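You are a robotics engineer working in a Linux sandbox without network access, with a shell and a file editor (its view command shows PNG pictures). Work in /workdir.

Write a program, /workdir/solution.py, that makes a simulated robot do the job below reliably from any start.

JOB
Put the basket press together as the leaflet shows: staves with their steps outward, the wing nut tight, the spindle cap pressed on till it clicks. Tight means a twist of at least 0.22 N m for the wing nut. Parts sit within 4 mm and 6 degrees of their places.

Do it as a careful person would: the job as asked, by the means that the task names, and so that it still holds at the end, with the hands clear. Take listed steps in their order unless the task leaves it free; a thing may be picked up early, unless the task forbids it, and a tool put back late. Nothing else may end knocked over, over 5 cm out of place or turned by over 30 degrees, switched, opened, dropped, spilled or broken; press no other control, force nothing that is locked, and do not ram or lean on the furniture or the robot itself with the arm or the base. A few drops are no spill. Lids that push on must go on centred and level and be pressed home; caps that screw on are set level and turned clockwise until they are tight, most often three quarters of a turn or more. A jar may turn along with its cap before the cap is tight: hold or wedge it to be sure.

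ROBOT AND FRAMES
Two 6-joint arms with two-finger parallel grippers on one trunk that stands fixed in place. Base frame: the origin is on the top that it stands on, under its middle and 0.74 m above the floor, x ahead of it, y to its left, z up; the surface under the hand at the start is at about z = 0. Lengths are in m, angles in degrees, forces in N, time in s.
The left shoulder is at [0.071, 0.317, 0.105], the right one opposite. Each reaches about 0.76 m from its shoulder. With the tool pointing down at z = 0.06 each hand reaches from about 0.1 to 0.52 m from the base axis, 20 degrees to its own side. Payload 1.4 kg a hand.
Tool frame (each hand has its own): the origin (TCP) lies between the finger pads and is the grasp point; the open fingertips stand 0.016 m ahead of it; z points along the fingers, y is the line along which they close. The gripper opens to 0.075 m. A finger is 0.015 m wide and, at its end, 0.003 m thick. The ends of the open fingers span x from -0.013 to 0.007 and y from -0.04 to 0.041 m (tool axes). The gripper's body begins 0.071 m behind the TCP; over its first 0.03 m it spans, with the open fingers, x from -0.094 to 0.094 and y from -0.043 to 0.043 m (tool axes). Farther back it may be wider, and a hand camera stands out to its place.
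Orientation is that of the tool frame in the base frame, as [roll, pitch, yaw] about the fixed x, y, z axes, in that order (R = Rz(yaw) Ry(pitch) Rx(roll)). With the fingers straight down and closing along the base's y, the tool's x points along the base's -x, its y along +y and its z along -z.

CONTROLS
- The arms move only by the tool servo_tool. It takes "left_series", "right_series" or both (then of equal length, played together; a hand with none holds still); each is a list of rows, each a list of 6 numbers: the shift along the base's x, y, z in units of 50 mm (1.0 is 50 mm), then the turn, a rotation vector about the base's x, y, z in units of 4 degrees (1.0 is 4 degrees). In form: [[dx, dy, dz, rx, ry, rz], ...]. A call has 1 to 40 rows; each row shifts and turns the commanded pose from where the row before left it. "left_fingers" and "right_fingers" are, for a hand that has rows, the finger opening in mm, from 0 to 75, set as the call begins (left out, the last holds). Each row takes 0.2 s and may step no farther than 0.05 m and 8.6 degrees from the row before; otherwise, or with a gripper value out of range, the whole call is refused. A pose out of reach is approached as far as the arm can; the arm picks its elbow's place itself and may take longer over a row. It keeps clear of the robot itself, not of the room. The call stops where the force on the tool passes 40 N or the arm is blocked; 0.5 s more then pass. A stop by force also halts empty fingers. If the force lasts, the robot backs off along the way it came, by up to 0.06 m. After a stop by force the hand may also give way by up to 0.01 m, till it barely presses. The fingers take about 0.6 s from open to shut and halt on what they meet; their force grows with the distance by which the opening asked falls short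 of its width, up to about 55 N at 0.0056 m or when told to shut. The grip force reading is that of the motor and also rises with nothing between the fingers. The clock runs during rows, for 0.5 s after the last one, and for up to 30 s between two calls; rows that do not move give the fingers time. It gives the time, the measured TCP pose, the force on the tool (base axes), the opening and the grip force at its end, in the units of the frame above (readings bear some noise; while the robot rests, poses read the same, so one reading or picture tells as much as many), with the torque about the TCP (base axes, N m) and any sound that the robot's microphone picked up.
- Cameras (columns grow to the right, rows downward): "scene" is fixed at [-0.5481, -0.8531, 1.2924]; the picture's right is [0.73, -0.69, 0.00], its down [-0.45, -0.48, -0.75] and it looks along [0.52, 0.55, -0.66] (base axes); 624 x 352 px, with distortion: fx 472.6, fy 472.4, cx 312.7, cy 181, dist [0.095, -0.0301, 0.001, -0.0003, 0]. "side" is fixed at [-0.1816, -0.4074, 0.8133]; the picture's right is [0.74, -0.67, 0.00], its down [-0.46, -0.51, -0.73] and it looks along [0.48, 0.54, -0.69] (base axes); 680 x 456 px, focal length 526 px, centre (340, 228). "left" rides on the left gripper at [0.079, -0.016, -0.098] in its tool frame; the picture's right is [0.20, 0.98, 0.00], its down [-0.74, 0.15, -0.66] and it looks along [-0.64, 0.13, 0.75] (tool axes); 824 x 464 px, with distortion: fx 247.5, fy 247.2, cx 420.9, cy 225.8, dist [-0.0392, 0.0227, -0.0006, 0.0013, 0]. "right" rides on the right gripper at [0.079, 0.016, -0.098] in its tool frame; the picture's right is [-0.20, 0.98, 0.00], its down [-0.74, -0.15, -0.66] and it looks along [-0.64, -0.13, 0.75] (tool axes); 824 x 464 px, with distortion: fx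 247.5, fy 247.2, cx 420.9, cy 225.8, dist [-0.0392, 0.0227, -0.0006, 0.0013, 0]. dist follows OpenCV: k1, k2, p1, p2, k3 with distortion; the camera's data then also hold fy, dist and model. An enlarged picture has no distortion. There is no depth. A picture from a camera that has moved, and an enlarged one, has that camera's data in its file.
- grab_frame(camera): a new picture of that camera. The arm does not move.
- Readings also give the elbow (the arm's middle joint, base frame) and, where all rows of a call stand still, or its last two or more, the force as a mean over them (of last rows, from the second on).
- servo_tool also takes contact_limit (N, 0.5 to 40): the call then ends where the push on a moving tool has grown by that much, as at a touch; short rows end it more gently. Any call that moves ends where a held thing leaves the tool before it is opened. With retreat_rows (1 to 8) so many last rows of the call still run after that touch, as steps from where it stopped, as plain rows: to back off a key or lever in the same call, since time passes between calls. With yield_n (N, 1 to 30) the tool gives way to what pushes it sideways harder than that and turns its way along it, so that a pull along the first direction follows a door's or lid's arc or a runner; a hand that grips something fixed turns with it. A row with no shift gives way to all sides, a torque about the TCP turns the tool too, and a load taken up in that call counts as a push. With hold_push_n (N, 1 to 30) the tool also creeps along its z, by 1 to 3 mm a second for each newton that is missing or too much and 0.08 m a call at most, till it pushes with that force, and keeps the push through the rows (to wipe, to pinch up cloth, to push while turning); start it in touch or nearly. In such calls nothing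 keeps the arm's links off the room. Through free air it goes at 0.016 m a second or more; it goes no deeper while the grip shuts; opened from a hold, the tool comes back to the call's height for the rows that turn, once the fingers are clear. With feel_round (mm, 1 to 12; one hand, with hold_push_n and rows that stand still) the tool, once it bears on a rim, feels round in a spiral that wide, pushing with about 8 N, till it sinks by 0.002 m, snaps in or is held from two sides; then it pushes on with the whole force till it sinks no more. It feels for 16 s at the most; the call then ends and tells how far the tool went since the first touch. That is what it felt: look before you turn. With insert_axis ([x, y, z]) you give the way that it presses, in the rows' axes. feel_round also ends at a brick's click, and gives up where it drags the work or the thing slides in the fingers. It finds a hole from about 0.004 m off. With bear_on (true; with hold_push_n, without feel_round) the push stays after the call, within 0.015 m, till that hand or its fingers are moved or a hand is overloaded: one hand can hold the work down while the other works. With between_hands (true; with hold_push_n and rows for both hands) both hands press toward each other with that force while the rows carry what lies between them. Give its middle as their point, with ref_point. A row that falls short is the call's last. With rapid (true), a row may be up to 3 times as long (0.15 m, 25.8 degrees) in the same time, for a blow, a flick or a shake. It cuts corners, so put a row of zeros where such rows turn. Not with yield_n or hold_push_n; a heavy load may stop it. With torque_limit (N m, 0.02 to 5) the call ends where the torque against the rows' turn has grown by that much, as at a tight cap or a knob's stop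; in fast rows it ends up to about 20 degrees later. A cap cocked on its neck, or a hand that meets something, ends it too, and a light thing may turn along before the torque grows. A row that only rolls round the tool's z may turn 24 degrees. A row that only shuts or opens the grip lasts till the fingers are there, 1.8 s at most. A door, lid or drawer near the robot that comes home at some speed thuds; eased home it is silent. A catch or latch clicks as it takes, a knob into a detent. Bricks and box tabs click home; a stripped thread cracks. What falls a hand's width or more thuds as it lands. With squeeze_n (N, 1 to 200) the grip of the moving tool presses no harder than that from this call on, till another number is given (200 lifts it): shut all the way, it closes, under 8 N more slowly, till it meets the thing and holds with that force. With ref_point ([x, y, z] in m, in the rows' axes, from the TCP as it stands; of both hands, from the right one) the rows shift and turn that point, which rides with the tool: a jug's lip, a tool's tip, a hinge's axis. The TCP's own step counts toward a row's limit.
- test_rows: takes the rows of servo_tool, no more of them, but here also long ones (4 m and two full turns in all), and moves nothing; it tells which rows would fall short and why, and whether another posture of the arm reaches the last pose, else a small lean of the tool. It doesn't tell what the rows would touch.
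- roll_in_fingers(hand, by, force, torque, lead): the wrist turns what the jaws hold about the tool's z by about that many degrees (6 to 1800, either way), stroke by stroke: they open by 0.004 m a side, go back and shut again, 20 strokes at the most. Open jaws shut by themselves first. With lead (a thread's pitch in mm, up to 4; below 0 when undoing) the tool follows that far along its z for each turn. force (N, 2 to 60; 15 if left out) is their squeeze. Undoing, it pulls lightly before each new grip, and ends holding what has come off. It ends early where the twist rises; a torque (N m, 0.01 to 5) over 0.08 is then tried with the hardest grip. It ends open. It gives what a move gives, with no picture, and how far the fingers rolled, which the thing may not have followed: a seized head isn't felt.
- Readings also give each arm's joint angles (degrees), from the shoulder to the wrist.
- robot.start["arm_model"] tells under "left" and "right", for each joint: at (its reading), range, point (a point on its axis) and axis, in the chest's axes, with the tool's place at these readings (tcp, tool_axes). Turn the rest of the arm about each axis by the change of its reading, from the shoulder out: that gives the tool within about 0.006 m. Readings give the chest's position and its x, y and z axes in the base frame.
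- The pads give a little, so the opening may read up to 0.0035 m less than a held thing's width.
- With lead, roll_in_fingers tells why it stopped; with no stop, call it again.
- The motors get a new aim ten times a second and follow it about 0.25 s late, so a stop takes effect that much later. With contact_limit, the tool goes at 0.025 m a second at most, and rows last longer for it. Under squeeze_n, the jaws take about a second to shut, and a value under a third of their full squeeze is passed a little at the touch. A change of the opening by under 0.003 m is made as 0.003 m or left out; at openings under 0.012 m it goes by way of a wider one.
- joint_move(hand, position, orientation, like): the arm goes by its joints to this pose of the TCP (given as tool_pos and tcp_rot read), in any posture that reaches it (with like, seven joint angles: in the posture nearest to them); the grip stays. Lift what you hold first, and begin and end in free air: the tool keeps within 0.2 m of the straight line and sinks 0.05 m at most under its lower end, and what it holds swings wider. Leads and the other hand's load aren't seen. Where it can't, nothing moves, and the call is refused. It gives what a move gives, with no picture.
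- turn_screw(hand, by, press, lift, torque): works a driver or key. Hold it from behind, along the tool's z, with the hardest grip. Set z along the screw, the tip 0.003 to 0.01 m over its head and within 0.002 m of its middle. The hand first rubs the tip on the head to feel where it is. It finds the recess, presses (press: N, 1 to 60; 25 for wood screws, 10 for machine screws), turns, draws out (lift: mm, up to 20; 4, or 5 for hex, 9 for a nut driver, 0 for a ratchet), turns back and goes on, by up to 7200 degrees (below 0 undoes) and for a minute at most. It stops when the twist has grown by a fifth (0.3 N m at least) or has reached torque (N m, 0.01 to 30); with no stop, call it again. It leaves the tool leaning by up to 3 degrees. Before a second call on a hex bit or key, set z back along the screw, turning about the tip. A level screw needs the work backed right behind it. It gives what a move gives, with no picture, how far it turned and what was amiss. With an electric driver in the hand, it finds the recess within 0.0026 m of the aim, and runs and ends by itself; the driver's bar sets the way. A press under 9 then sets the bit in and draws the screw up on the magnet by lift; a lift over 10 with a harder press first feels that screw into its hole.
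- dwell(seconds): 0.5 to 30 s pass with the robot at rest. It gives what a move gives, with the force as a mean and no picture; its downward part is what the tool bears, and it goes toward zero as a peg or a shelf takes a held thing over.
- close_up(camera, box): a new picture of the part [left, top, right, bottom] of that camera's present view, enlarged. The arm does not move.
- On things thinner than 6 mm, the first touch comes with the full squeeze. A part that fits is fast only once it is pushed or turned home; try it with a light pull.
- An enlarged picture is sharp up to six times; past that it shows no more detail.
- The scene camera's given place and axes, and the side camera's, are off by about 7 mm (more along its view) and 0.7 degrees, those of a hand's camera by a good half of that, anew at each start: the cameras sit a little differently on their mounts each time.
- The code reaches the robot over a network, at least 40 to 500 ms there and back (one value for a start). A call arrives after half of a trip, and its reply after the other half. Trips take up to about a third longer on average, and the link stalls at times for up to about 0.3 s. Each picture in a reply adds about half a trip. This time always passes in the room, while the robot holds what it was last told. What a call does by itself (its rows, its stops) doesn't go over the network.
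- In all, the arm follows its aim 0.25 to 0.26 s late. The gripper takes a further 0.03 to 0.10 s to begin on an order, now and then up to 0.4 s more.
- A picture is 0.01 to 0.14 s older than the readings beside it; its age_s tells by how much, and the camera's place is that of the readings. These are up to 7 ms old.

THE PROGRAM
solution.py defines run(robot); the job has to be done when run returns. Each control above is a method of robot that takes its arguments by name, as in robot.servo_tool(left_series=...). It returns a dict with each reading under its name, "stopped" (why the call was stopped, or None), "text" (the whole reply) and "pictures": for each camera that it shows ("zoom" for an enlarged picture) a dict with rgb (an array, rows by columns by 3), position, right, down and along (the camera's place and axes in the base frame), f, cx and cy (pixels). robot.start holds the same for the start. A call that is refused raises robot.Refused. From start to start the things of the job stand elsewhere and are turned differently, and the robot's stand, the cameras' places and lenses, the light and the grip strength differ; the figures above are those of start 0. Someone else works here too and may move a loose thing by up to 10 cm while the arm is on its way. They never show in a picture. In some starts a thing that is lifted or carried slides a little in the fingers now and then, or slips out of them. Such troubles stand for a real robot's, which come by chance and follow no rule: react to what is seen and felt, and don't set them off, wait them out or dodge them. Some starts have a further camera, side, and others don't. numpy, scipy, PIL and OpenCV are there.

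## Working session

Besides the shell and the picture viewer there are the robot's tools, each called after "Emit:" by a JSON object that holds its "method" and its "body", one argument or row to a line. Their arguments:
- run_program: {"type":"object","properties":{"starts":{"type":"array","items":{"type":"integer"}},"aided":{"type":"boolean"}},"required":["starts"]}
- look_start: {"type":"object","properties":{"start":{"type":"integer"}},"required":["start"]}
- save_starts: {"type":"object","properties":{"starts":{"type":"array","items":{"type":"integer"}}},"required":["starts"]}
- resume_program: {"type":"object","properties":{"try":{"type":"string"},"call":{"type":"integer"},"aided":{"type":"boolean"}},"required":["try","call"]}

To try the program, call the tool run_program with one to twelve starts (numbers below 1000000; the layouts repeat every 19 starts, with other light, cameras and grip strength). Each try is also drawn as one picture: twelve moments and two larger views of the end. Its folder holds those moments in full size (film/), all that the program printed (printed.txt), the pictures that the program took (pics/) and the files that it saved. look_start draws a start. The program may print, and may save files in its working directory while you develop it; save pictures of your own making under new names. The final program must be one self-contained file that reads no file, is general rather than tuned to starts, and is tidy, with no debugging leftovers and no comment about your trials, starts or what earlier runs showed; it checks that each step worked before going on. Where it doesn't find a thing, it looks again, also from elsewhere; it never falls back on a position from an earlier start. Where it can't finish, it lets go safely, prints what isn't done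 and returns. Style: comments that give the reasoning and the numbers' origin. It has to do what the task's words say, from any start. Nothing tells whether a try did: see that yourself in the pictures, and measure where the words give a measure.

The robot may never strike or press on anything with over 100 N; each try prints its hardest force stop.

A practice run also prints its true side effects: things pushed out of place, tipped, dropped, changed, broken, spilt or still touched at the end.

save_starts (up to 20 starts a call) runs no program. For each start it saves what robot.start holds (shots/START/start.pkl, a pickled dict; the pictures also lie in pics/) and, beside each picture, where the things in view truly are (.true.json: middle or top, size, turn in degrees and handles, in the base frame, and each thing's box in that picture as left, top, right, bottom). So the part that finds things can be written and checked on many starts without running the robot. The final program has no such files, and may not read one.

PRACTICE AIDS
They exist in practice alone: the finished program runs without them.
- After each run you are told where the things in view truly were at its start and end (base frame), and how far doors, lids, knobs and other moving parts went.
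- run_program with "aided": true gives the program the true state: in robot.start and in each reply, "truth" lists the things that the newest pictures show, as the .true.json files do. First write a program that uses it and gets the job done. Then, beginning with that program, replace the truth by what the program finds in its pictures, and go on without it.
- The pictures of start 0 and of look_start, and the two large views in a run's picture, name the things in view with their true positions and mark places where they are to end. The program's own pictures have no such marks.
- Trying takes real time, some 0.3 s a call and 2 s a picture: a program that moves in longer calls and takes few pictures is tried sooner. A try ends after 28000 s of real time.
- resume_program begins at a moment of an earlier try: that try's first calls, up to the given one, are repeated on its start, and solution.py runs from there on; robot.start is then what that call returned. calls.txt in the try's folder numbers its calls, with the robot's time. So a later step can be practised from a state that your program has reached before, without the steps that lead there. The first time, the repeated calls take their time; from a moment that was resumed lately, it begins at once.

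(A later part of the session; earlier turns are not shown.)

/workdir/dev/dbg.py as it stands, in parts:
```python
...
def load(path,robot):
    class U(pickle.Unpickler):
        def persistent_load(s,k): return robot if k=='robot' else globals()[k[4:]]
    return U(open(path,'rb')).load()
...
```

```bash
cd /workdir/runs; grep -v "^  spot\|saved\|^  down" 031_start11/printed.txt | cut -c1-200 | sed -n 1,175p
```

```text
  leaflet 0.75 [551.84 216.14] 4
  leaflet 0.74 [546.85 215.79] 4
 view 0 left [212.4  107.75 261.91]
 view 1 right [ 278.87 -118.57  298.  ]
 view 2 left [427.31 267.61 270.88]
 view 3 right [ 380.13 -171.76  272.39]
 view 4 right [390.01  78.3  270.98]
 view 5 left [279.42 345.15 271.09]
[126 250s] plan drain plate left lean -38 strain 4.3 drop 10 yaws 48 -150  cpu 91
  inspect drain plate 0.48 310 [-3.96  1.78 -4.94  0.52  0.69  0.  ]
  gripped drain plate 22.9 [ 0.18 -0.1  -1.78 -0.04  0.06  0.08]
  load 0.66 [ 0.83  0.45  1.67  0.37 -0.57  0.  ]
  press 0.58 864 [-1.06 -0.59 -1.32 -0.43 -0.11 -0.38]
  error [  7.03   9.12 -34.63   0.66  -0.95  -0.  ]
  load 0.7 [-0.01 -0.04  0.04 -0.09  0.39 -0.  ]
  press 0.55 940 [-1.13  0.27 -0.9  -0.05  0.2  -0.27]
  error [ 0.16 -1.1   0.15 -0.79  0.32 -0.  ]
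  left 0.3
  inspect drain plate 0.69 198 [ 1.39  0.68  0.55  0.09  0.22 -0.  ]
  released drain plate [ 1.39  0.68  0.55  0.09  0.22 -0.  ]
[172 368s] plan stave left lean 36 strain 0.8 drop 0 yaws -177 45  cpu 95
  inspect stave 0.68 406 [-2.25  2.5  -0.82  0.03  0.28 -0.05]
  gripped stave 7.6 [ 0.28 -0.34  0.17 -0.09 -0.03  0.1 ]
  load 0.52 [-0.13  1.63  0.14 -0.44  0.08  0.66]
  press 0.55 1832 [-0.55  0.42 -1.55 -0.39 -0.09  0.07]
  error [  0.09  -5.15 -28.33   0.58   0.41  -1.94]
  load 0.52 [-0.29  1.78  1.64  0.42  0.13  0.04]
  press 0.55 1902 [-1.07 -0.61 -1.24 -0.36 -0.01  0.23]
  error [ 2.19  0.16 -1.09  0.11 -0.91 -0.04]
  load 0.54 [-0.06  0.51  0.14  0.71  0.06 -0.06]
  press 0.55 1936 [-0.69  0.02 -1.29 -0.5   0.04  0.12]
  error [ 1.02 -1.56  0.4  -0.55 -0.5   0.14]
  load 0.53 [-0.08  0.36  0.21  0.25  0.06 -0.06]
  press 0.55 1899 [-0.54  0.2  -1.34 -0.46  0.04  0.07]
  error [-0.53 -0.16 -0.08 -0.06  0.06  0.29]
  dab [0. 0.] [ 0.71  0.22 -0.17  0.2  -0.11  0.14] [0.  0.3 2.4]
  dab [1.3 0. ] [ 0.83 -0.3  -0.07  0.12  0.14 -0.04] [0.9 0.1 3. ]
  dab [0.65 1.13] [ 1.81  1.63 -0.13  0.29 -0.03  0.14] [1.5 0.7 3.8]
  dab [-0.65  1.13] [ 0.15  1.57 -0.2   0.11  0.01  0.12] [-0.5 -0.6  2.2]
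  dab [-1.3  0. ] [-0.61  1.32 -0.19  0.47  0.04  0.21] [ 0.5 -0.1  1.8]
  dab [-0.65 -1.13] [-1.29 -0.64 -0.19  0.28  0.09  0.08] [0.3 0.2 2.5]
  dab [ 0.65 -1.13] [ 0.21 -1.36 -0.2   0.2   0.02  0.08] [-0.2  0.6  2.2]
  dab [2.6 0. ] [ 1.83  0.43 -0.25  0.11  0.02  0.02] [-0.9  0.   1.7]
  dab [1.99 1.67] [ 1.26  1.99 -0.21  0.09  0.2  -0.  ] [-0.1  0.5  0.6]
  dab [0.45 2.56] [ 0.86  2.31 -0.29  0.04 -0.06  0.21] [-0.1  0.2  2. ]
  dab [-1.3   2.25] [-2.79  3.27 -3.8   0.35  0.47  0.11] [ 1.3 -0.9  0. ]
  dab [0. 0.] [-0.69  1.09  0.04  0.23  0.14  0.52] [-0.1  0.1  2.9]
  dab [1.3 0. ] [-0.69  1.23  0.09  0.25  0.27  0.47] [-2.  -0.3  2.5]
  dab [0.65 1.13] [-1.06  0.86  0.12  0.06  0.19  0.4 ] [-0.8  0.1  1.6]
  dab [-0.65  1.13] [-0.87  1.29 -0.05  0.12 -0.    0.12] [-0.1 -0.8  2.3]
  dab [-1.3  0. ] [-0.8   0.6  -0.11  0.23 -0.12  0.04] [0.5 0.5 4.4]
  dab [-0.65 -1.13] [-0.82  0.35 -0.25  0.36  0.03  0.14] [-0.6  0.4  3.6]
  dab [ 0.65 -1.13] [-0.81  1.16 -0.07  0.35  0.16  0.49] [0.2 0.  2.9]
  dab [2.6 0. ] [-0.55 -0.23 -0.12  0.09  0.58  0.33] [-0.4 -0.6  2.7]
  dab [1.99 1.67] [-0.64  0.07 -0.02 -0.06  0.3   0.38] [-1.9  0.6  2.5]
  dab [0.45 2.56] [-0.43  0.95 -0.14 -0.04  0.31  0.28] [-0.4  0.3  3.1]
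  dab [-1.3   2.25] [-0.63  0.27 -0.16 -0.22 -0.23  0.14] [-0.7  0.   2.5]
  dab [-2.44  0.89] [-0.79  0.56 -0.17  0.15 -0.19  0.23] [1.  0.  3.2]
  dab [-2.44 -0.89] [-0.99  0.02 -0.26  0.14 -0.19  0.23] [-0.2  0.1  2.8]
  dab [-1.3  -2.25] [-1.14 -0.53 -0.04  0.36 -0.16  0.46] [0.6 0.3 2.5]
  dab [ 0.45 -2.56] [-1.03 -0.62 -0.11  0.37  0.1   0.65] [ 0.2 -0.8  3.3]
  dab [ 1.99 -1.67] [-0.32  0.77 -0.35  0.44  0.36  0.43] [-0.5  1.9  2.5]
  left 2.6
  inspect stave 0.63 422 [-0.81 -0.66 -0.56 -0.86  0.64  0.11]
  released stave [-0.81 -0.66 -0.56 -0.86  0.64  0.11]
[229 523s] plan stave left lean 36 strain 0.9 drop 0 yaws 3 -90  cpu 102
  inspect stave 0.39 360 [-1.72  1.25 -1.55  0.13  0.59  0.48]
  gripped stave 7.5 [ 1.25 -0.23 -0.6   0.17 -0.14 -0.17]
  load 0.55 [-1.72  0.36 -1.49 -1.12  0.61 -0.58]
  press 0.54 1886 [-0.36 -1.   -1.78  0.21 -0.18  0.08]
  error [ -1.23   0.22 -24.85  -0.33  -0.32   0.53]
  load 0.54 [-0.05 -0.05  0.09  0.16  0.07 -0.2 ]
  press 0.54 2090 [-0.36 -0.54 -1.56  0.18 -0.12  0.05]
  error [-0.47 -1.46  0.12 -0.11  0.16  0.26]
  load 0.54 [ 0.02 -0.03  0.11  0.07  0.06 -0.19]
  press 0.55 2118 [-0.89 -0.07 -1.42  0.1  -0.19 -0.06]
  error [-0.49 -0.23  0.33 -0.06  0.08 -0.12]
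  dab [0. 0.] [-1.99  0.64  0.23  0.16  0.31 -0.03] [0.3 1.  2.1]
  dab [1.3 0. ] [-0.09  1.02 -2.06  0.23  0.42  0.32] [ 0.5 -0.1  0.3]
  dab [0.65 1.13] [-0.24  0.56 -1.08  0.08  0.31  0.11] [-0.2  0.6  1.1]
  dab [-0.65  1.13] [-0.46  0.51 -3.24 -0.01  0.21  0.15] [1.5 0.9 0.6]
  left 0.5
  inspect stave 0.54 466 [-0.6  -0.45 -1.21 -0.06  0.15  0.06]
  released stave [-0.6  -0.45 -1.21 -0.06  0.15  0.06]
[262 606s] plan stave left lean 36 strain 0.8 drop 0 yaws -177 90  cpu 107
  inspect stave 0.62 482 [-1.99  2.23 -1.92 -0.35 -0.09  0.21]
  gripped stave 7.6 [ 0.25 -0.47 -0.03  0.05  0.1  -0.1 ]
  load 0.5 [ 0.01  0.7  -0.06  0.79  0.12 -0.07]
  press 0.54 1389 [-0.09  0.47 -0.78 -0.15 -0.27 -0.03]
  error [ 12.08 -21.34 -36.57   0.2   -0.99  -0.83]
  load 0.48 [-0.54  0.74  0.85 -0.78 -0.3  -2.32]
  press 0.5 1437 [-0.22  0.11 -0.84 -0.06  0.06 -0.06]
  error [-0.72  1.   -1.65 -0.22  0.68  2.12]
  load 0.41 [-0.77  0.61  0.92 -0.86 -0.19 -2.47]
  [285] TROUBLE the stave cannot be made out in the fingers
Beginning again, since the stave cannot be made out in the fingers
  load 0.61 [ 0.54 -1.12 -0.97  0.62  0.52  2.49]
  dab [0. 0.] [-0.18 -1.58  0.45 -0.25 -0.17  0.06] [ 0.2 -1.1  2.8]
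  dab [1.3 0. ] [ 0.76 -2.11  0.2  -0.46 -0.01  0.17] [-1.5  0.3  2.4]
  dab [0.65 1.13] [ 0.62 -0.12  0.15 -0.24 -0.25  0.11] [ 0.9 -0.5  3.1]
  dab [-0.65  1.13] [-1.76 -0.86  0.12 -0.34 -0.01  0.08] [ 1.4 -0.3  3.5]
  dab [-1.3  0. ] [-1.7  -1.9   0.35 -0.34 -0.09  0.02] [-1.4  0.4  3.2]
  dab [-0.65 -1.13] [-1.89 -2.49  0.32 -0.45  0.15  0.19] [0.3 0.2 0.9]
  dab [ 0.65 -1.13] [ 0.99 -3.41  0.43 -0.36 -0.26 -0.  ] [ 0.5 -0.5  2.6]
  dab [2.6 0. ] [ 1.36 -3.62  0.07 -0.55  0.08 -0.08] [0.4 0.8 2.2]
  dab [1.99 1.67] [ 2.25 -0.94  0.02 -0.44 -0.32 -0.06] [0.3 0.3 2.1]
  dab [0.45 2.56] [ 1.18  0.05  0.02 -0.33 -0.15 -0.14] [-0.2 -0.9  3.5]
  dab [-1.3   2.25] [-2.75  0.02 -0.12 -0.51  0.17 -0.11] [-0.9  0.   1.9]
  dab [-2.44  0.89] [-2.    0.84 -0.76 -0.04 -0.17  0.08] [ 0.3 -0.2  1.5]
  dab [-2.44 -0.89] [-1.32 -3.23  0.28 -0.26 -0.18  0.06] [ 1.  -0.8  2.2]
  dab [-1.3  -2.25] [-1.85 -5.19  0.41 -0.46 -0.02 -0.03] [-0.7 -0.9  1. ]
  dab [ 0.45 -2.56] [-0.75 -5.13  0.16 -0.47  0.23  0.04] [-0.2  0.5  1.4]
  dab [ 1.99 -1.67] [ 2.23 -3.53  0.12 -0.36 -0.34  0.04] [-1.  -1.3  2.3]
  inspect stave 0.39 484 [ 3.38 -0.63  2.08 -0.58 -3.64  0.87]
  released stave [ 3.38 -0.63  2.08 -0.58 -3.64  0.87]
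[317 751s] plan stave left lean 36 strain 0.8 drop 0 yaws -176 90  cpu 113
  inspect stave 0.17 442 [-2.65  1.03  0.24  1.95 -0.28 -7.06]
  [321] TROUBLE the stave is not where it was
Beginning again, since the stave is not where it was
  on press stave 0.2 423 [472.37 482.94   5.32]
  on press stave 0.13 400 [468.19 481.3    5.67]
  on press stave 0.15 390 [469.94 478.36   8.02]
 view 0 left [192.07 444.13 263.  ]
[342 779s] plan stave left lean 25 strain 1.4 drop 0 yaws -177 -135  cpu 125
  inspect stave 0.57 441 [-3.77  2.42 -0.25 -0.23  0.5   0.48]
  gripped stave 7.6 [-0.4   0.25 -0.1  -0.09  0.2   0.02]
  load 0.59 [-1.52  0.29 -0.32 -0.02  0.55 -0.18]
  press 0.53 2223 [-1.22 -0.07 -0.61 -0.17 -0.07 -0.09]
  error [ 17.42 -12.71 -36.03  -0.85   0.35   0.2 ]
  load 0.59 [-0.   -0.28  0.53  0.28  0.11 -0.1 ]
  press 0.53 2092 [-1.25 -0.74 -0.76 -0.15 -0.2   0.12]
  error [ 0.75 -0.26 -1.39 -0.07  0.46  0.41]
  dab [0. 0.] [-0.92  1.13 -3.02  0.35  0.39  0.14] [ 0.9 -0.5 -0.9]
  left 1.0
  inspect stave 0.59 464 [-1.49  0.32 -0.29 -0.05  0.21  0.4 ]
  released stave [-1.49  0.32 -0.29 -0.05  0.21  0.4 ]
[366 840s] plan stave left lean 36 strain 1.4 drop 0 yaws -177 90  cpu 129
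  inspect stave 0.62 507 [-2.51  2.6  -1.03  0.07  0.02  0.35]
  gripped stave 7.5 [ 0.52 -0.19  0.56 -0.01  0.19 -0.17]
  load 0.53 [-0.21  0.03 -1.18  0.57  0.3  -0.57]
  press 0.55 1352 [ 0.18  0.75 -0.04 -0.15 -0.28  0.08]
  error [ 10.82 -22.28 -36.78   0.37  -0.76  -0.17]
  load 0.5 [-0.47  0.59  0.87 -0.9  -0.35 -2.18]
  press 0.51 1407 [-0.14  0.15 -0.52 -0.02  0.04 -0.04]
  error [ 1.91  1.43 -2.61 -0.05  0.54  2.25]
  load 0.52 [ 0.49 -0.53 -0.76  0.73  0.31  2.37]
  press 0.51 1354 [-0.21 -0.23 -0.72 -0.06  0.15 -0.  ]
  error [ 0.48 -0.45  1.12  0.27 -0.82 -2.36]
  load 0.46 [-0.87  0.87  1.34 -1.28 -0.42 -3.48]
  press 0.51 1382 [-0.07 -0.52 -0.98 -0.06  0.08  0.06]
  error [ 0.91  0.69 -1.41 -0.43  1.35  3.48]
  load 0.51 [ 0.9  -0.86 -1.41  1.27  0.49  3.59]
  press 0.51 1335 [-0.39 -0.54 -0.79  0.01  0.06 -0.03]
  error [-1.89 -1.61  0.83  0.64 -1.03 -3.71]
  [400] TROUBLE the stave cannot be lined up
Beginning again, since the stave cannot be lined up
  load 0.62 [-0.04 -0.52 -0.03 -0.28  0.08 -0.15]
  dab [0. 0.] [-0.64 -1.26  0.47 -0.31  0.06 -0.09] [0.1 0.6 2.1]
  dab [1.3 0. ] [ 2.44 -1.36  0.39 -0.31 -0.17 -0.07] [-0.2  0.2  2. ]
  dab [0.65 1.13] [ 0.38  0.26  0.4  -0.2  -0.02 -0.04] [-0.7 -0.3  1.7]
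  dab [-0.65  1.13] [-0.01 -0.52  0.1  -0.3  -0.02 -0.05] [-0.1  0.   1.7]
  dab [-1.3  0. ] [-1.38 -0.13  0.36 -0.12  0.14  0.08] [-0.3 -0.2  3. ]
  dab [-0.65 -1.13] [-1.06 -1.99  0.14 -0.02  0.14 -0.12] [ 0.2 -0.7  3.5]
  dab [ 0.65 -1.13] [-0.21 -2.07  0.46 -0.23 -0.02  0.05] [0.6 1.  2.3]
  dab [2.6 0. ] [ 3.09 -1.93  0.32 -0.41 -0.09 -0.02] [-0.1 -1.7  2.6]
  dab [1.99 1.67] [ 2.51  0.9   0.32  0.09 -0.17 -0.04] [ 0.5 -0.3  3. ]
  dab [0.45 2.56] [ 1.13  2.27  0.28  0.1  -0.18 -0.04] [ 0.9 -0.1  2.9]
  dab [-1.3   2.25] [-0.44  2.69  0.33  0.09 -0.02  0.18] [-0.6 -0.7  4.1]
  dab [-2.44  0.89] [-3.41  0.83 -3.76  0.19  0.38 -0.03] [-1.4  1.1 -0.7]
  inspect stave 0.64 484 [-2.33  0.68 -1.38 -0.04 -0.5   0.08]
  released stave [-2.33  0.68 -1.38 -0.04 -0.5   0.08]
[434 1023s] plan stave left lean 36 strain 1.3 drop 0 yaws -177 90  cpu 139
  inspect stave 0.6 434 [ 0.07  1.03  0.16  0.38  0.03 -0.13]
  gripped stave 7.6 [-0.47 -0.16 -1.39  0.11  0.19 -0.16]
  load 0.53 [ 0.01  0.49  1.25  0.65  0.15 -0.03]
```

```bash
cd /workdir/runs/031_start11; ls v01[7-9]* v02[0-9]* | tr '\n' ' '; cat ../../dev/mont.py
```

```text
v0171_057.jpg v0176_058.jpg v0185_059.jpg v0185_060.jpg v0187_061.jpg v0187_062.jpg v0190_063.jpg v0190_064.jpg v0194_065.jpg v0194_066.jpg v0228_067.jpg v0233_068.jpg v0243_069.jpg v0243_070.jpg v0246_071.jpg v0246_072.jpg v0249_073.jpg v0249_074.jpg v0261_075.jpg v0266_076.jpg v0277_077.jpg v0277_078.jpg v0282_079.jpg v0282_080.jpg v0285_081.jpg v0290_082.jpg import sys,cv2,numpy as np
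# usage: mont.py out cols scale rot files...
out=sys.argv[1];cols=int(sys.argv[2]);sc=float(sys.argv[3]);rot=int(sys.argv[4])
ims=[]
for f in sys.argv[5:]:
    im=cv2.imread(f)
    if rot: im=im[::-1,::-1]
    im=cv2.resize(im,None,fx=sc,fy=sc,interpolation=cv2.INTER_AREA)
    cv2.putText(im,f.split('/')[-1][:-4],(3,14),0,0.5,(255,255,0),1);ims.append(im)
H=max(i.shape[0] for i in ims);W=max(i.shape[1] for i in ims)
rows=(len(ims)+cols-1)//cols
M=np.zeros((H*rows,W*cols,3),np.uint8)
for k,i in enumerate(ims): M[k//cols*H:k//cols*H+i.shape[0],k%cols*W:k%cols*W+i.shape[1]]=i
cv2.imwrite(out,M)
```

```bash
cd /workdir/runs/031_start11; python3 ../../dev/mont.py /workdir/pics/m.png 2 .85 0 v0185_059.jpg v0187_061.jpg v0194_065.jpg v0277_077.jpg v0282_079.jpg v0285_081.jpg
```

```text
(no output)
```

View /workdir/pics/m.png

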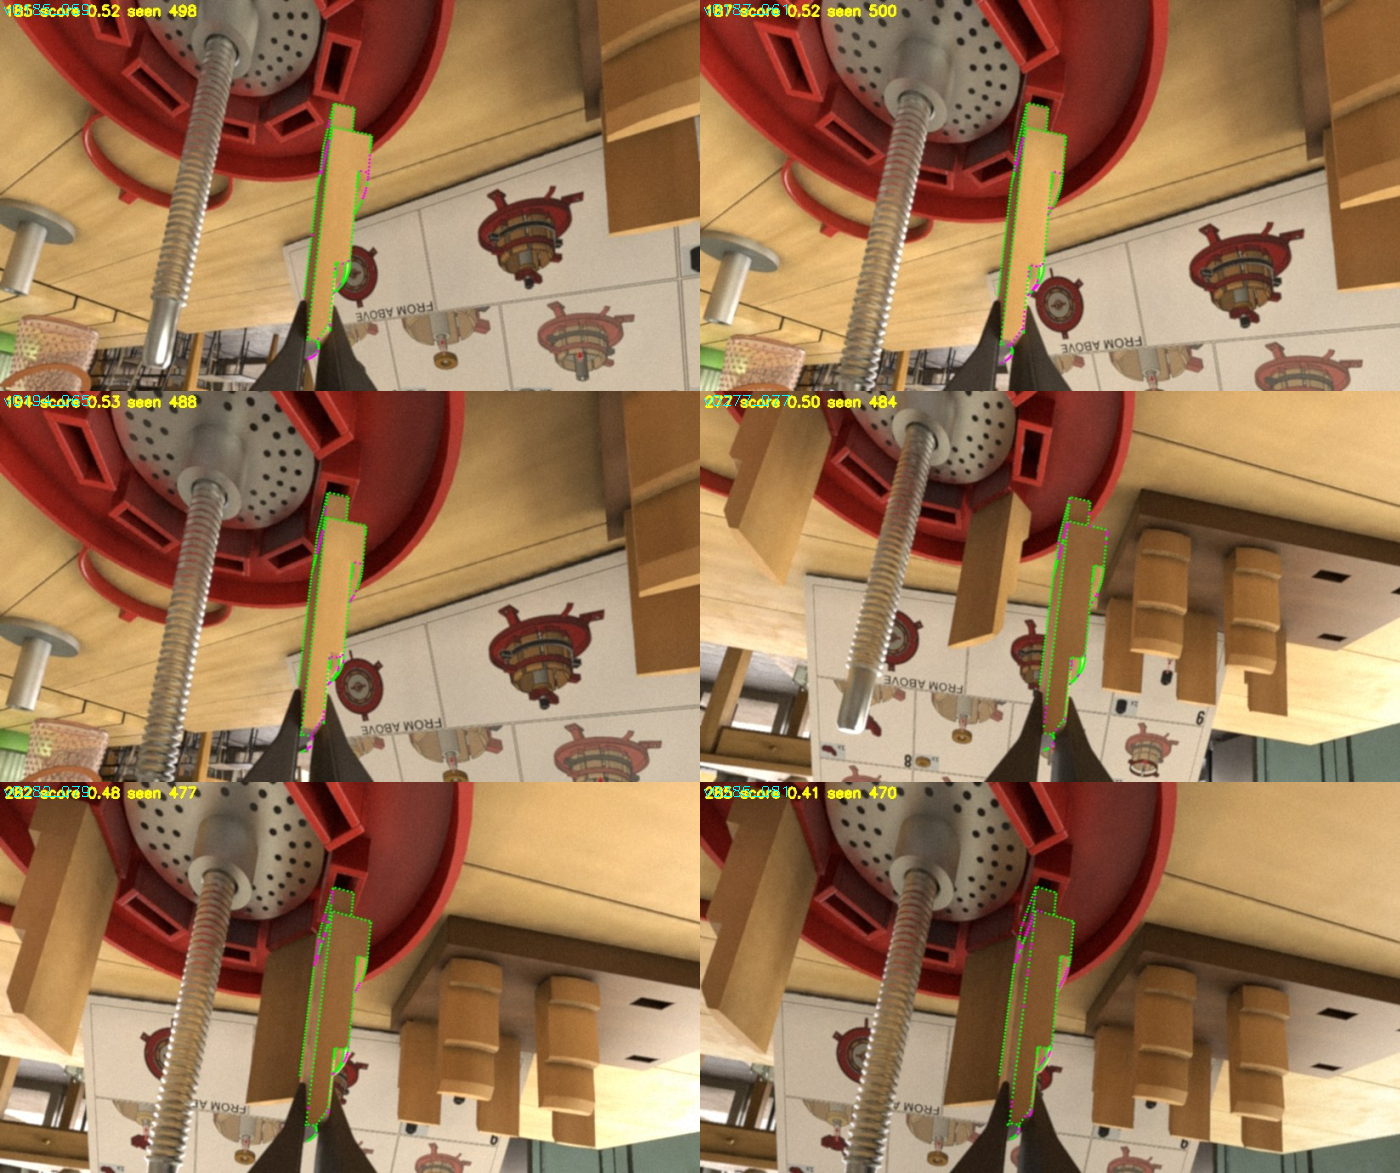

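```bash
cd /workdir/runs; grep -v "^  spot\|saved\|^  down\|^  dab\|^  press" 031_start11/printed.txt | cut -c1-160 | sed -n '/^\[434/,$p' | head -60; echo =======; grep -v "^  spot\|saved\|^  down\|^  dab\|^  press" 031_start16/printed.txt | cut -c1-160 | sed -n '/plan stave/,$p' | head -170
```

```text
[434 1023s] plan stave left lean 36 strain 1.3 drop 0 yaws -177 90  cpu 139
  inspect stave 0.6 434 [ 0.07  1.03  0.16  0.38  0.03 -0.13]
  gripped stave 7.6 [-0.47 -0.16 -1.39  0.11  0.19 -0.16]
  load 0.53 [ 0.01  0.49  1.25  0.65  0.15 -0.03]
  error [ 11.22 -22.67 -38.84   0.2   -1.04  -0.57]
  load 0.5 [-0.2   0.4   0.54 -0.56 -0.34 -1.58]
  error [ 1.04  1.31 -0.91 -0.25  0.13  1.6 ]
  load 0.53 [ 0.24 -0.22 -0.47  0.57  0.29  1.57]
  error [ 0.1  -0.59 -0.03  0.17 -0.61 -1.41]
  load 0.46 [-0.61  0.72  1.13 -1.18 -0.5  -3.05]
  error [-0.29  0.69 -0.81 -0.4   1.29  3.04]
  load 0.52 [ 0.7  -0.69 -1.14  1.12  0.45  3.05]
  error [-0.9  -0.73  0.74  0.57 -1.07 -3.11]
  left 0.3
  inspect stave 0.58 429 [ 0.21 -0.48  0.    0.01 -0.27  0.08]
  released stave [ 0.21 -0.48  0.    0.01 -0.27  0.08]
[474 1125s] plan stave left lean 36 strain 2.0 drop 0 yaws 3 -180  cpu 146
  inspect stave 0.43 352 [-2.68  2.2  -1.41  0.24  0.96  0.58]
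  gripped stave 7.5 [ 1.25 -0.87 -1.12  0.11  0.04 -0.34]
  load 0.57 [-1.39 -0.87  0.71 -0.04  0.46 -0.13]
  error [  8.19 -24.95 -38.05  -0.81  -0.39  -0.97]
  load 0.58 [ 0.07  0.15 -0.28 -0.22 -0.01 -0.35]
  error [ 2.27  0.53  0.15 -0.41 -0.15  0.41]
  load 0.56 [-0.01 -0.17  0.25  0.19  0.04  0.07]
  error [-0.19 -0.76  0.59  0.42  0.05 -0.14]
  left 0.9
  inspect stave 0.61 466 [-1.49  0.76  0.2   0.05  0.34  0.31]
  released stave [-1.49  0.76  0.2   0.05  0.34  0.31]
  [512] TROUBLE no hand can take the stave to its seat
Beginning again, since no hand can take the stave to its seat
  [514] TROUBLE no hand can take the stave to its seat
Beginning again, since no hand can take the stave to its seat
  [514] TROUBLE no hand can take the stave to its seat
Beginning again, since no hand can take the stave to its seat
  [514] TROUBLE no hand can take the stave to its seat
Beginning again, since no hand can take the stave to its seat
  [514] TROUBLE no hand can take the stave to its seat
Beginning again, since no hand can take the stave to its seat
  [514] TROUBLE no hand can take the stave to its seat
Beginning again, since no hand can take the stave to its seat
  [514] TROUBLE no hand can take the stave to its seat
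Beginning again, since no hand can take the stave to its seat
  [514] TROUBLE no hand can take the stave to its seat
Beginning again, since no hand can take the stave to its seat
  [514] TROUBLE no hand can take the stave to its seat
Beginning again, since no hand can take the stave to its seat
  [514] TROUBLE no hand can take the stave to its seat
Beginning again, since no hand can take the stave to its seat
  [514] TROUBLE it did not work in 18 rounds
Stopping, since it did not work in 18 rounds. Not done: fitting the staves, fitting the wide hoop, fitting the narrow hoop, fitting the press plate, fitting the
                                                                                                                                                                
=======
[155 328s] plan stave left lean 36 strain 0.6 drop 0 yaws -14 -135  cpu 64
  inspect stave 0.63 453 [ 1.25 -0.09  1.07  0.26 -0.26 -0.23]
  gripped stave 7.4 [-0.21  0.44  0.5   0.07 -0.18  0.06]
  load 0.66 [-1.81  0.4  -0.63  0.27  0.96  0.09]
  error [ -1.92  -4.85 -25.72   0.04   0.88  -1.3 ]
  load 0.65 [-0.07 -0.1   0.22  0.21  0.09  0.04]
  error [-0.37  0.88 -0.8   0.09  0.11 -0.12]
  left 0.6
  inspect stave 0.65 442 [-0.94 -1.21  0.21  0.66 -0.62 -0.27]
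  released stave [-0.94 -1.21  0.21  0.66 -0.62 -0.27]
[182 395s] plan stave left lean 30 strain 0.8 drop 0 yaws -14 -90  cpu 68
  inspect stave 0.62 453 [ 0.7   1.95  0.8   0.32 -0.16  0.09]
  gripped stave 7.4 [ 0.53 -0.06 -0.35  0.1  -0.13  0.23]
  load 0.67 [-1.62 -1.56  0.49  0.1   0.77 -0.46]
  error [-10.39  18.8  -42.65   0.11   0.32   0.04]
  load 0.71 [ 0.12 -0.11  0.12  0.07 -0.04 -0.2 ]
  error [-0.66 -0.08 -0.94  0.06  0.02 -0.16]
  left 0.1
  inspect stave 0.66 368 [ 0.23 -0.75  0.28 -0.17 -0.17 -0.24]
  released stave [ 0.23 -0.75  0.28 -0.17 -0.17 -0.24]
[207 455s] plan stave left lean 36 strain 0.7 drop 0 yaws -14 -180  cpu 73
  inspect stave 0.61 453 [ 0.27  1.86  0.83  0.24 -0.02 -0.04]
  gripped stave 7.4 [ 1.16 -0.49 -0.01  0.12 -0.11  0.17]
  [218] stopped: stopped in row 24 (left hand): the held thing left the tool; the commanded pose is now the measured one
  [218] text: heard: thud
  [218] TROUBLE the stave slipped in the fingers
Beginning again, since the stave slipped in the fingers
  on press stave 0.28 543 [341.21 196.29  36.04]
  on press stave 0.29 394 [318.39 189.27  35.85]
  on press stave 0.23 468 [350.44 204.44  36.07]
 view 0 left [374.97 402.57 300.02]
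[242 513s] plan stave left lean 36 strain 0.7 drop 0 yaws 166 0  cpu 89
  inspect stave 0.69 396 [ 0.95  0.76  0.55  0.26 -0.16 -0.4 ]
  gripped stave 7.4 [ 0.16 -0.41 -0.11  0.15  0.22 -0.16]
  load 0.64 [-0.71  0.59  0.59 -0.49  0.44  0.34]
  error [ -0.27  -5.67 -22.43  -0.19  -0.51  -1.74]
  load 0.66 [ 0.06  0.03  0.01  0.02 -0.06  0.1 ]
  error [ 0.04  1.32  0.39 -0.11  0.06  0.12]
  load 0.66 [-0.04  0.05  0.05 -0.03  0.03  0.  ]
  error [ 0.76 -0.67  0.39  0.04 -0.03  0.03]
  load 0.66 [-0.03  0.06  0.07 -0.03  0.01  0.04]
  error [ 0.83 -0.16  0.33  0.04 -0.03  0.09]
  left 0.2
  inspect stave 0.69 426 [-1.12 -1.65  0.52 -0.09  0.07 -0.35]
  released stave [-1.12 -1.65  0.52 -0.09  0.07 -0.35]
[282 630s] plan stave left lean 36 strain 0.6 drop 0 yaws 166 90  cpu 96
  inspect stave 0.7 402 [ 0.29  2.43  0.63  0.22 -0.18  0.09]
  gripped stave 7.4 [-0.52  0.86 -0.84  0.03 -0.09  0.03]
  load 0.66 [-0.67  1.56  1.89 -0.46  0.43  0.76]
  error [ -5.04  -1.32 -26.26   1.15   1.14  -1.69]
  load 0.64 [-0.03  0.17  0.08 -0.03 -0.03  0.03]
  error [ 0.64  1.09  0.47 -0.03 -0.01 -0.06]
  load 0.65 [ 0.1  -0.05 -0.08  0.08 -0.04  0.04]
  error [ 0.37  0.14  0.97 -0.12 -0.13 -0.05]
  left -0.4
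  inspect stave 0.69 436 [ 0.42  1.07 -0.25  0.12 -0.02  0.08]
  released stave [ 0.42  1.07 -0.25  0.12 -0.02  0.08]
[313 710s] plan stave left lean 30 strain 0.9 drop 0 yaws 166 45  cpu 101
  inspect stave 0.65 495 [-0.09  2.32  0.68  0.23 -0.15  0.12]
  gripped stave 7.0 [ 0.32  0.98  0.28  0.   -0.02  0.37]
  [324] stopped: stopped in row 9 (left hand): the held thing left the tool; the commanded pose is now the measured one
  [324] TROUBLE the stave slipped in the fingers
Beginning again, since the stave slipped in the fingers
  on press stave 0.2 320 [449.95 459.34   5.92]
  on press stave 0.3 567 [453.12 466.61   6.66]
  on press stave 0.41 201 [424.91 340.4    5.1 ]
[348 762s] plan stave left lean 36 strain 1.3 drop 0 yaws -14 -45  cpu 108
  inspect stave 0.61 453 [-0.6   2.31  1.05  0.26  0.13  0.23]
  gripped stave 7.4 [ 0.39 -1.31  0.2   0.02 -0.04 -0.06]
  load 0.68 [-1.14  0.08  0.63  0.51  0.49 -0.15]
  error [-34.67  56.15 -15.13   2.91   4.88  -0.12]
  load 0.68 [ 0.06 -0.14  0.06  0.01  0.   -0.3 ]
  error [ 0.21  0.87  1.21 -0.31 -0.14 -0.02]
  left 0.1
  inspect stave 0.67 372 [ 0.29  0.13  0.44  0.92  0.67 -0.24]
  released stave [ 0.29  0.13  0.44  0.92  0.67 -0.24]
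[373 824s] plan stave left lean 30 strain 1.5 drop 0 yaws 9 45  cpu 111
  inspect stave 0.05 516 [-5.7   9.02 -0.1   0.09  0.    4.12]
  [377] TROUBLE the stave is not where it was
Beginning again, since the stave is not where it was
  on press stave 0.21 284 [436.65 395.01   5.75]
  on press stave 0.14 406 [420.92 346.33   5.85]
  on press stave 0.21 420 [421.   345.69   5.73]
 view 0 left [336.68 445.27 307.91]
 view 1 left [290.31 461.54 248.09]
 view 2 left [255.22 376.12 281.93]
 view 3 left [297.05 363.28 254.6 ]
 view 4 left [447.66 350.93 284.16]
 view 5 left [294.78 413.55 301.09]
 view 6 left [367.23 329.12 295.83]
 view 7 left [351.26 463.08 308.55]
 view 8 left [380.33 377.87 308.69]
 view 9 left [454.16 297.03 282.19]
 view 10 left [337.77 410.51 271.37]
 view 11 left [242.07 332.49 240.43]
 view 12 left [377.86 367.71 264.52]
 view 13 left [189.37 393.87 255.19]
 view 14 left [246.02 385.21 271.2 ]
[471 1092s] plan stave left lean 30 strain 1.3 drop 0 yaws 166 45  cpu 310
  inspect stave 0.61 333 [ 1.33  0.01  0.54  0.04 -0.38  0.12]
  gripped stave 7.4 [-0.6   0.   -0.87  0.16  0.16 -0.15]
  load 0.55 [-0.63  0.22  0.78 -0.04  0.38  0.44]
  error [-25.42 -23.07 -53.56   0.05  -1.47  -1.65]
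  load 0.68 [-0.03  0.27  0.8  -0.72 -0.19 -0.39]
  error [ 0.34 -0.28 -1.15  0.41  0.52  0.5 ]
  left 0.7
  inspect stave 0.75 184 [-0.29 -1.1  -0.08  0.22  0.    0.85]
  released stave [-0.29 -1.1  -0.08  0.22  0.    0.85]
[499 1178s] plan stave left lean 20 strain 1.4 drop 0 yaws -180 135  cpu 313
  inspect stave 0.21 597 [ -1.52 -12.39  -0.19  -0.05   1.06   3.  ]
  [503] TROUBLE the stave is not where it was
Beginning again, since the stave is not where it was
  on press stave 0.19 387 [421.94 345.97   5.61]
  on press stave 0.15 339 [422.78 342.81   6.21]
  on press stave 0.18 381 [418.94 335.53   5.94]
 view 0 left [469.99 431.16 286.8 ]
 view 1 left [424.11 460.08 306.09]
 view 2 left [435.96 238.51 269.03]
 view 3 left [435.33 248.77 299.98]
 view 4 left [317.28 262.81 277.38]
 view 5 left [280.7  353.78 263.07]
 view 6 left [258.58 361.73 254.81]
 view 7 left [327.19 492.68 214.79]
 view 8 left [356.21 306.04 261.76]
 view 9 left [300.5  420.87 244.22]
 view 10 left [259.65 495.48 232.84]
 view 11 left [198.69 456.25 222.1 ]
 view 12 left [223.14 292.96 253.22]
[586 1399s] plan stave left lean 60 strain 6.4 drop 0 yaws 107 -14 STAGE [451.95 463.42   5.97] tilt 1 cpu 473
  inspect stave 0.69 300 [-0.4  -0.09  1.64 -0.17  0.36  0.28]
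  gripped stave 30.0 [ 0.54 -1.03 -0.74  0.21 -0.01 -0.16]
  load 0.74 [-1.   -0.02 -0.06 -0.25  0.5   1.28]
  inspect stave 0.62 344 [-1.19 -1.    0.68 -0.14 -1.31  1.09]
  released stave [-1.19 -1.    0.68 -0.14 -1.31  1.09]
[613 1479s] plan stave left lean 36 strain 0.7 drop 0 yaws -13 -180  cpu 475
  inspect stave 0.59 454 [ 1.17  1.25  0.34  0.45  1.3  -0.91]
  gripped stave 7.4 [-0.25  0.03 -0.54 -0.03  0.1  -0.03]
  load 0.69 [-1.17  1.    1.09  0.62  0.55  0.2 ]
  error [  4.62 -25.42 -36.8    0.06  -0.01  -1.28]
  load 0.69 [ 0.01 -0.05  0.04  0.06  0.   -0.07]
  error [ 0.48  0.37  0.3  -0.14  0.07  0.48]
  left 0.4
  inspect stave 0.68 446 [-1.14 -0.8   0.5  -0.05 -1.3  -0.02]
  released stave [-1.14 -0.8   0.5  -0.05 -1.3  -0.02]
[641 1554s] plan stave left lean 60 strain 5.8 drop 0 yaws -179 166 STAGE [403.36 540.01   5.97] tilt 1 cpu 480
  inspect stave 0.49 430 [-0.79  3.77 -0.11 -0.12  2.37  0.37]
  gripped stave 0.0 [0.5  0.2  0.36 0.05 0.08 0.15]
  [651] TROUBLE the fingers did not close on the stave: the width is wrong
Beginning again, since the fingers did not close on the stave: the width is wrong
 view 0 left [166.3  486.02 306.55]
 view 1 left [279.44 349.43 293.61]
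 view 2 left [372.71 346.24 319.21]
  [670] TROUBLE no hand can take the stave to its seat
Beginning again, since no hand can take the stave to its seat
  [672] TROUBLE no hand can take the stave to its seat
Beginning again, since no hand can take the stave to its seat
  [672] TROUBLE no hand can take the stave to its seat
Beginning again, since no hand can take the stave to its seat
  [672] TROUBLE no hand can take the stave to its seat
Beginning again, since no hand can take the stave to its seat
  [672] TROUBLE no hand can take the stave to its seat
Beginning again, since no hand can take the stave to its seat
  [672] TROUBLE it did not work in 18 rounds
Stopping, since it did not work in 18 rounds. Not done: fitting the staves, fitting the wide hoop, fitting the narrow hoop, fitting the press plate, fitting the
                                                                                                                                                                
```

```bash
cd /workdir/runs/031_start16; sed -n '213,219p;319,326p' calls.txt | cut -c1-200; ls v02[0-4]* v03[1-7]* v06* wide* | tr '\n' ' '; ls film
```

```text
213 465.9 s servo_tool
214 470.8 s servo_tool
215 472.7 s servo_tool
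216 477.9 s servo_tool
217 478.6 s test_rows
218 484.0 s servo_tool
219 485.8 s servo_tool
319 719.8 s servo_tool
320 724.8 s servo_tool
321 726.6 s servo_tool
322 731.8 s servo_tool
323 732.2 s test_rows
324 734.5 s servo_tool
325 736.1 s servo_tool
326 736.4 s test_rows
v0206_053.jpg v0211_054.jpg v0224_055.jpg v0225_056.jpg v0226_057.jpg v0229_058.jpg v0230_059.jpg v0231_060.jpg v0234_061.jpg v0235_062.jpg v0236_063.jpg v0240_064.jpg v0241_065.jpg v0242_066.jpg v0246_067.jpg v0312_084.jpg v0317_085.jpg v0330_086.jpg v0331_087.jpg v0332_088.jpg v0333_089.jpg v0334_090.jpg v0337_091.jpg v0338_092.jpg v0339_093.jpg v0340_094.jpg v0341_095.jpg v0344_096.jpg v0345_097.jpg v0346_098.jpg v0347_099.jpg v0348_100.jpg v0352_101.jpg v0363_102.jpg v0363_103.jpg v0365_104.jpg v0365_105.jpg v0372_106.jpg v0377_107.jpg v0600_193.jpg v0612_194.jpg v0617_195.jpg v0627_196.jpg v0627_197.jpg v0632_198.jpg v0632_199.jpg v0640_200.jpg v0645_201.jpg v0657_202.jpg v0658_203.jpg v0659_204.jpg v0663_205.jpg v0664_206.jpg v0665_207.jpg v0669_208.jpg v0670_209.jpg wide_100.pkl wide_106.pkl wide_239.pkl wide_394.pkl wide_399.pkl wide_403.pkl wide_407.pkl wide_411.pkl wide_417.pkl wide_423.pkl wide_429.pkl wide_435.pkl wide_441.pkl wide_447.pkl wide_453.pkl wide_459.pkl wide_465.pkl wide_470.pkl wide_520.pkl wide_526.pkl wide_532.pkl wide_538.pkl wide_544.pkl wide_550.pkl wide_556.pkl wide_560.pkl wide_565.pkl wide_570.pkl wide_576.pkl wide_582.pkl wide_585.pkl wide_656.pkl wide_662.pkl wide_668.pkl wide_73.pkl wide_76.pkl wide_79.pkl wide_87.pkl wide_93.pkl 00_0s.png
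01_56s.png
02_97s.png
03_167s.png
04_240s.png
05_374s.png
06_523s.png
07_770s.png
08_907s.png
09_1152s.png
10_1364s.png
11_1636s.png
```

View /workdir/runs/031_start16/film.png

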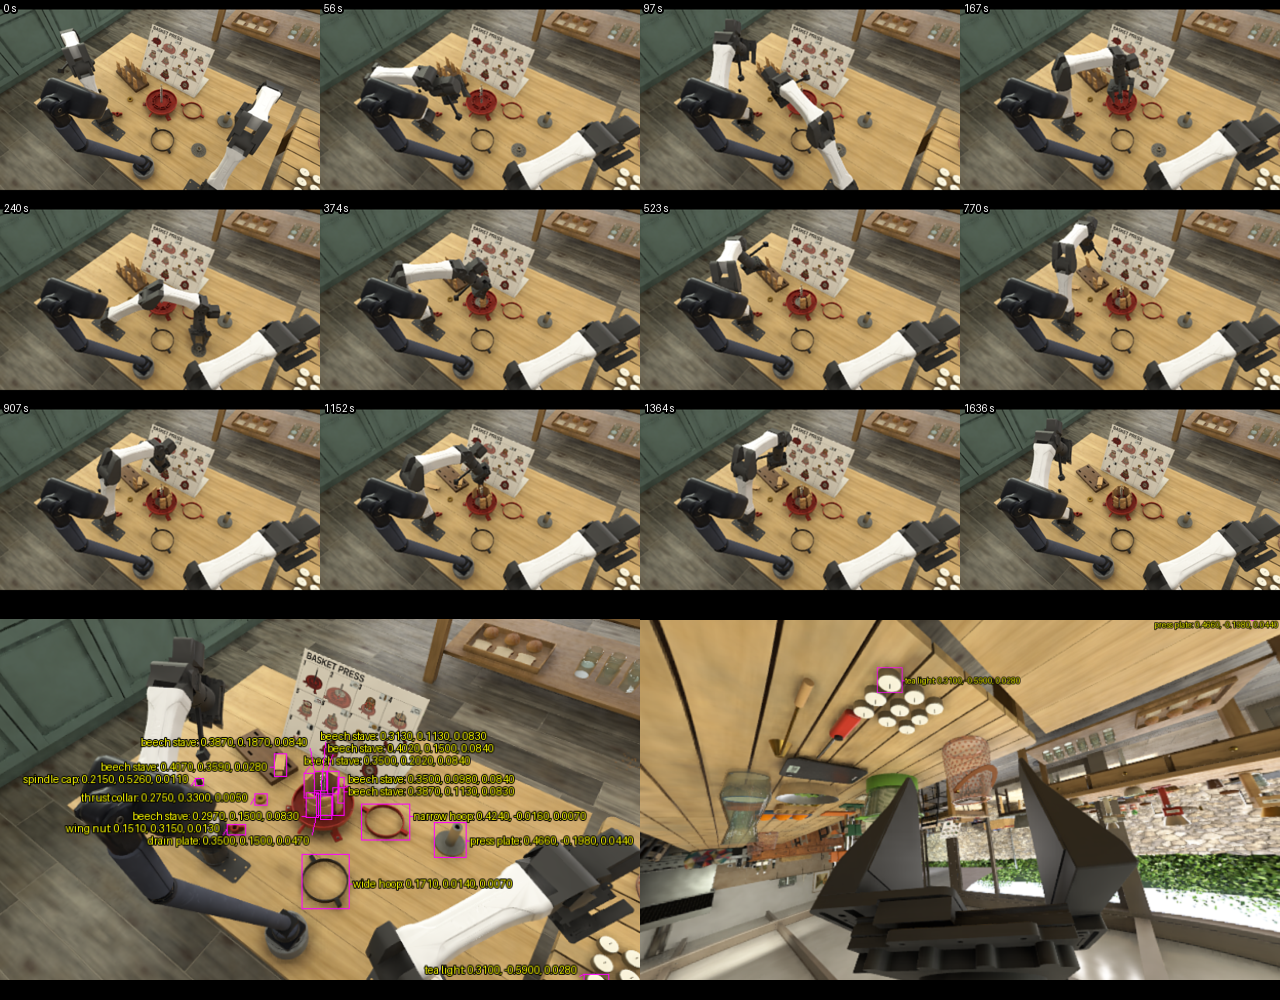

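```bash
cd /workdir/runs/031_start16; python3 - <<'E'
import pickle,cv2
for n in (239,394,656):
    w=pickle.load(open(f'wide_{n}.pkl','rb'));cv2.imwrite(f'/tmp/w{n}.jpg',w[3]['rgb'][:,:,::-1])
E
python3 ../../dev/mont.py /workdir/pics/m.png 2 .85 0 v0211_054.jpg /tmp/w239.jpg v0317_085.jpg v0332_088.jpg /tmp/w394.jpg /tmp/w656.jpg
```

```text
(no output)
```

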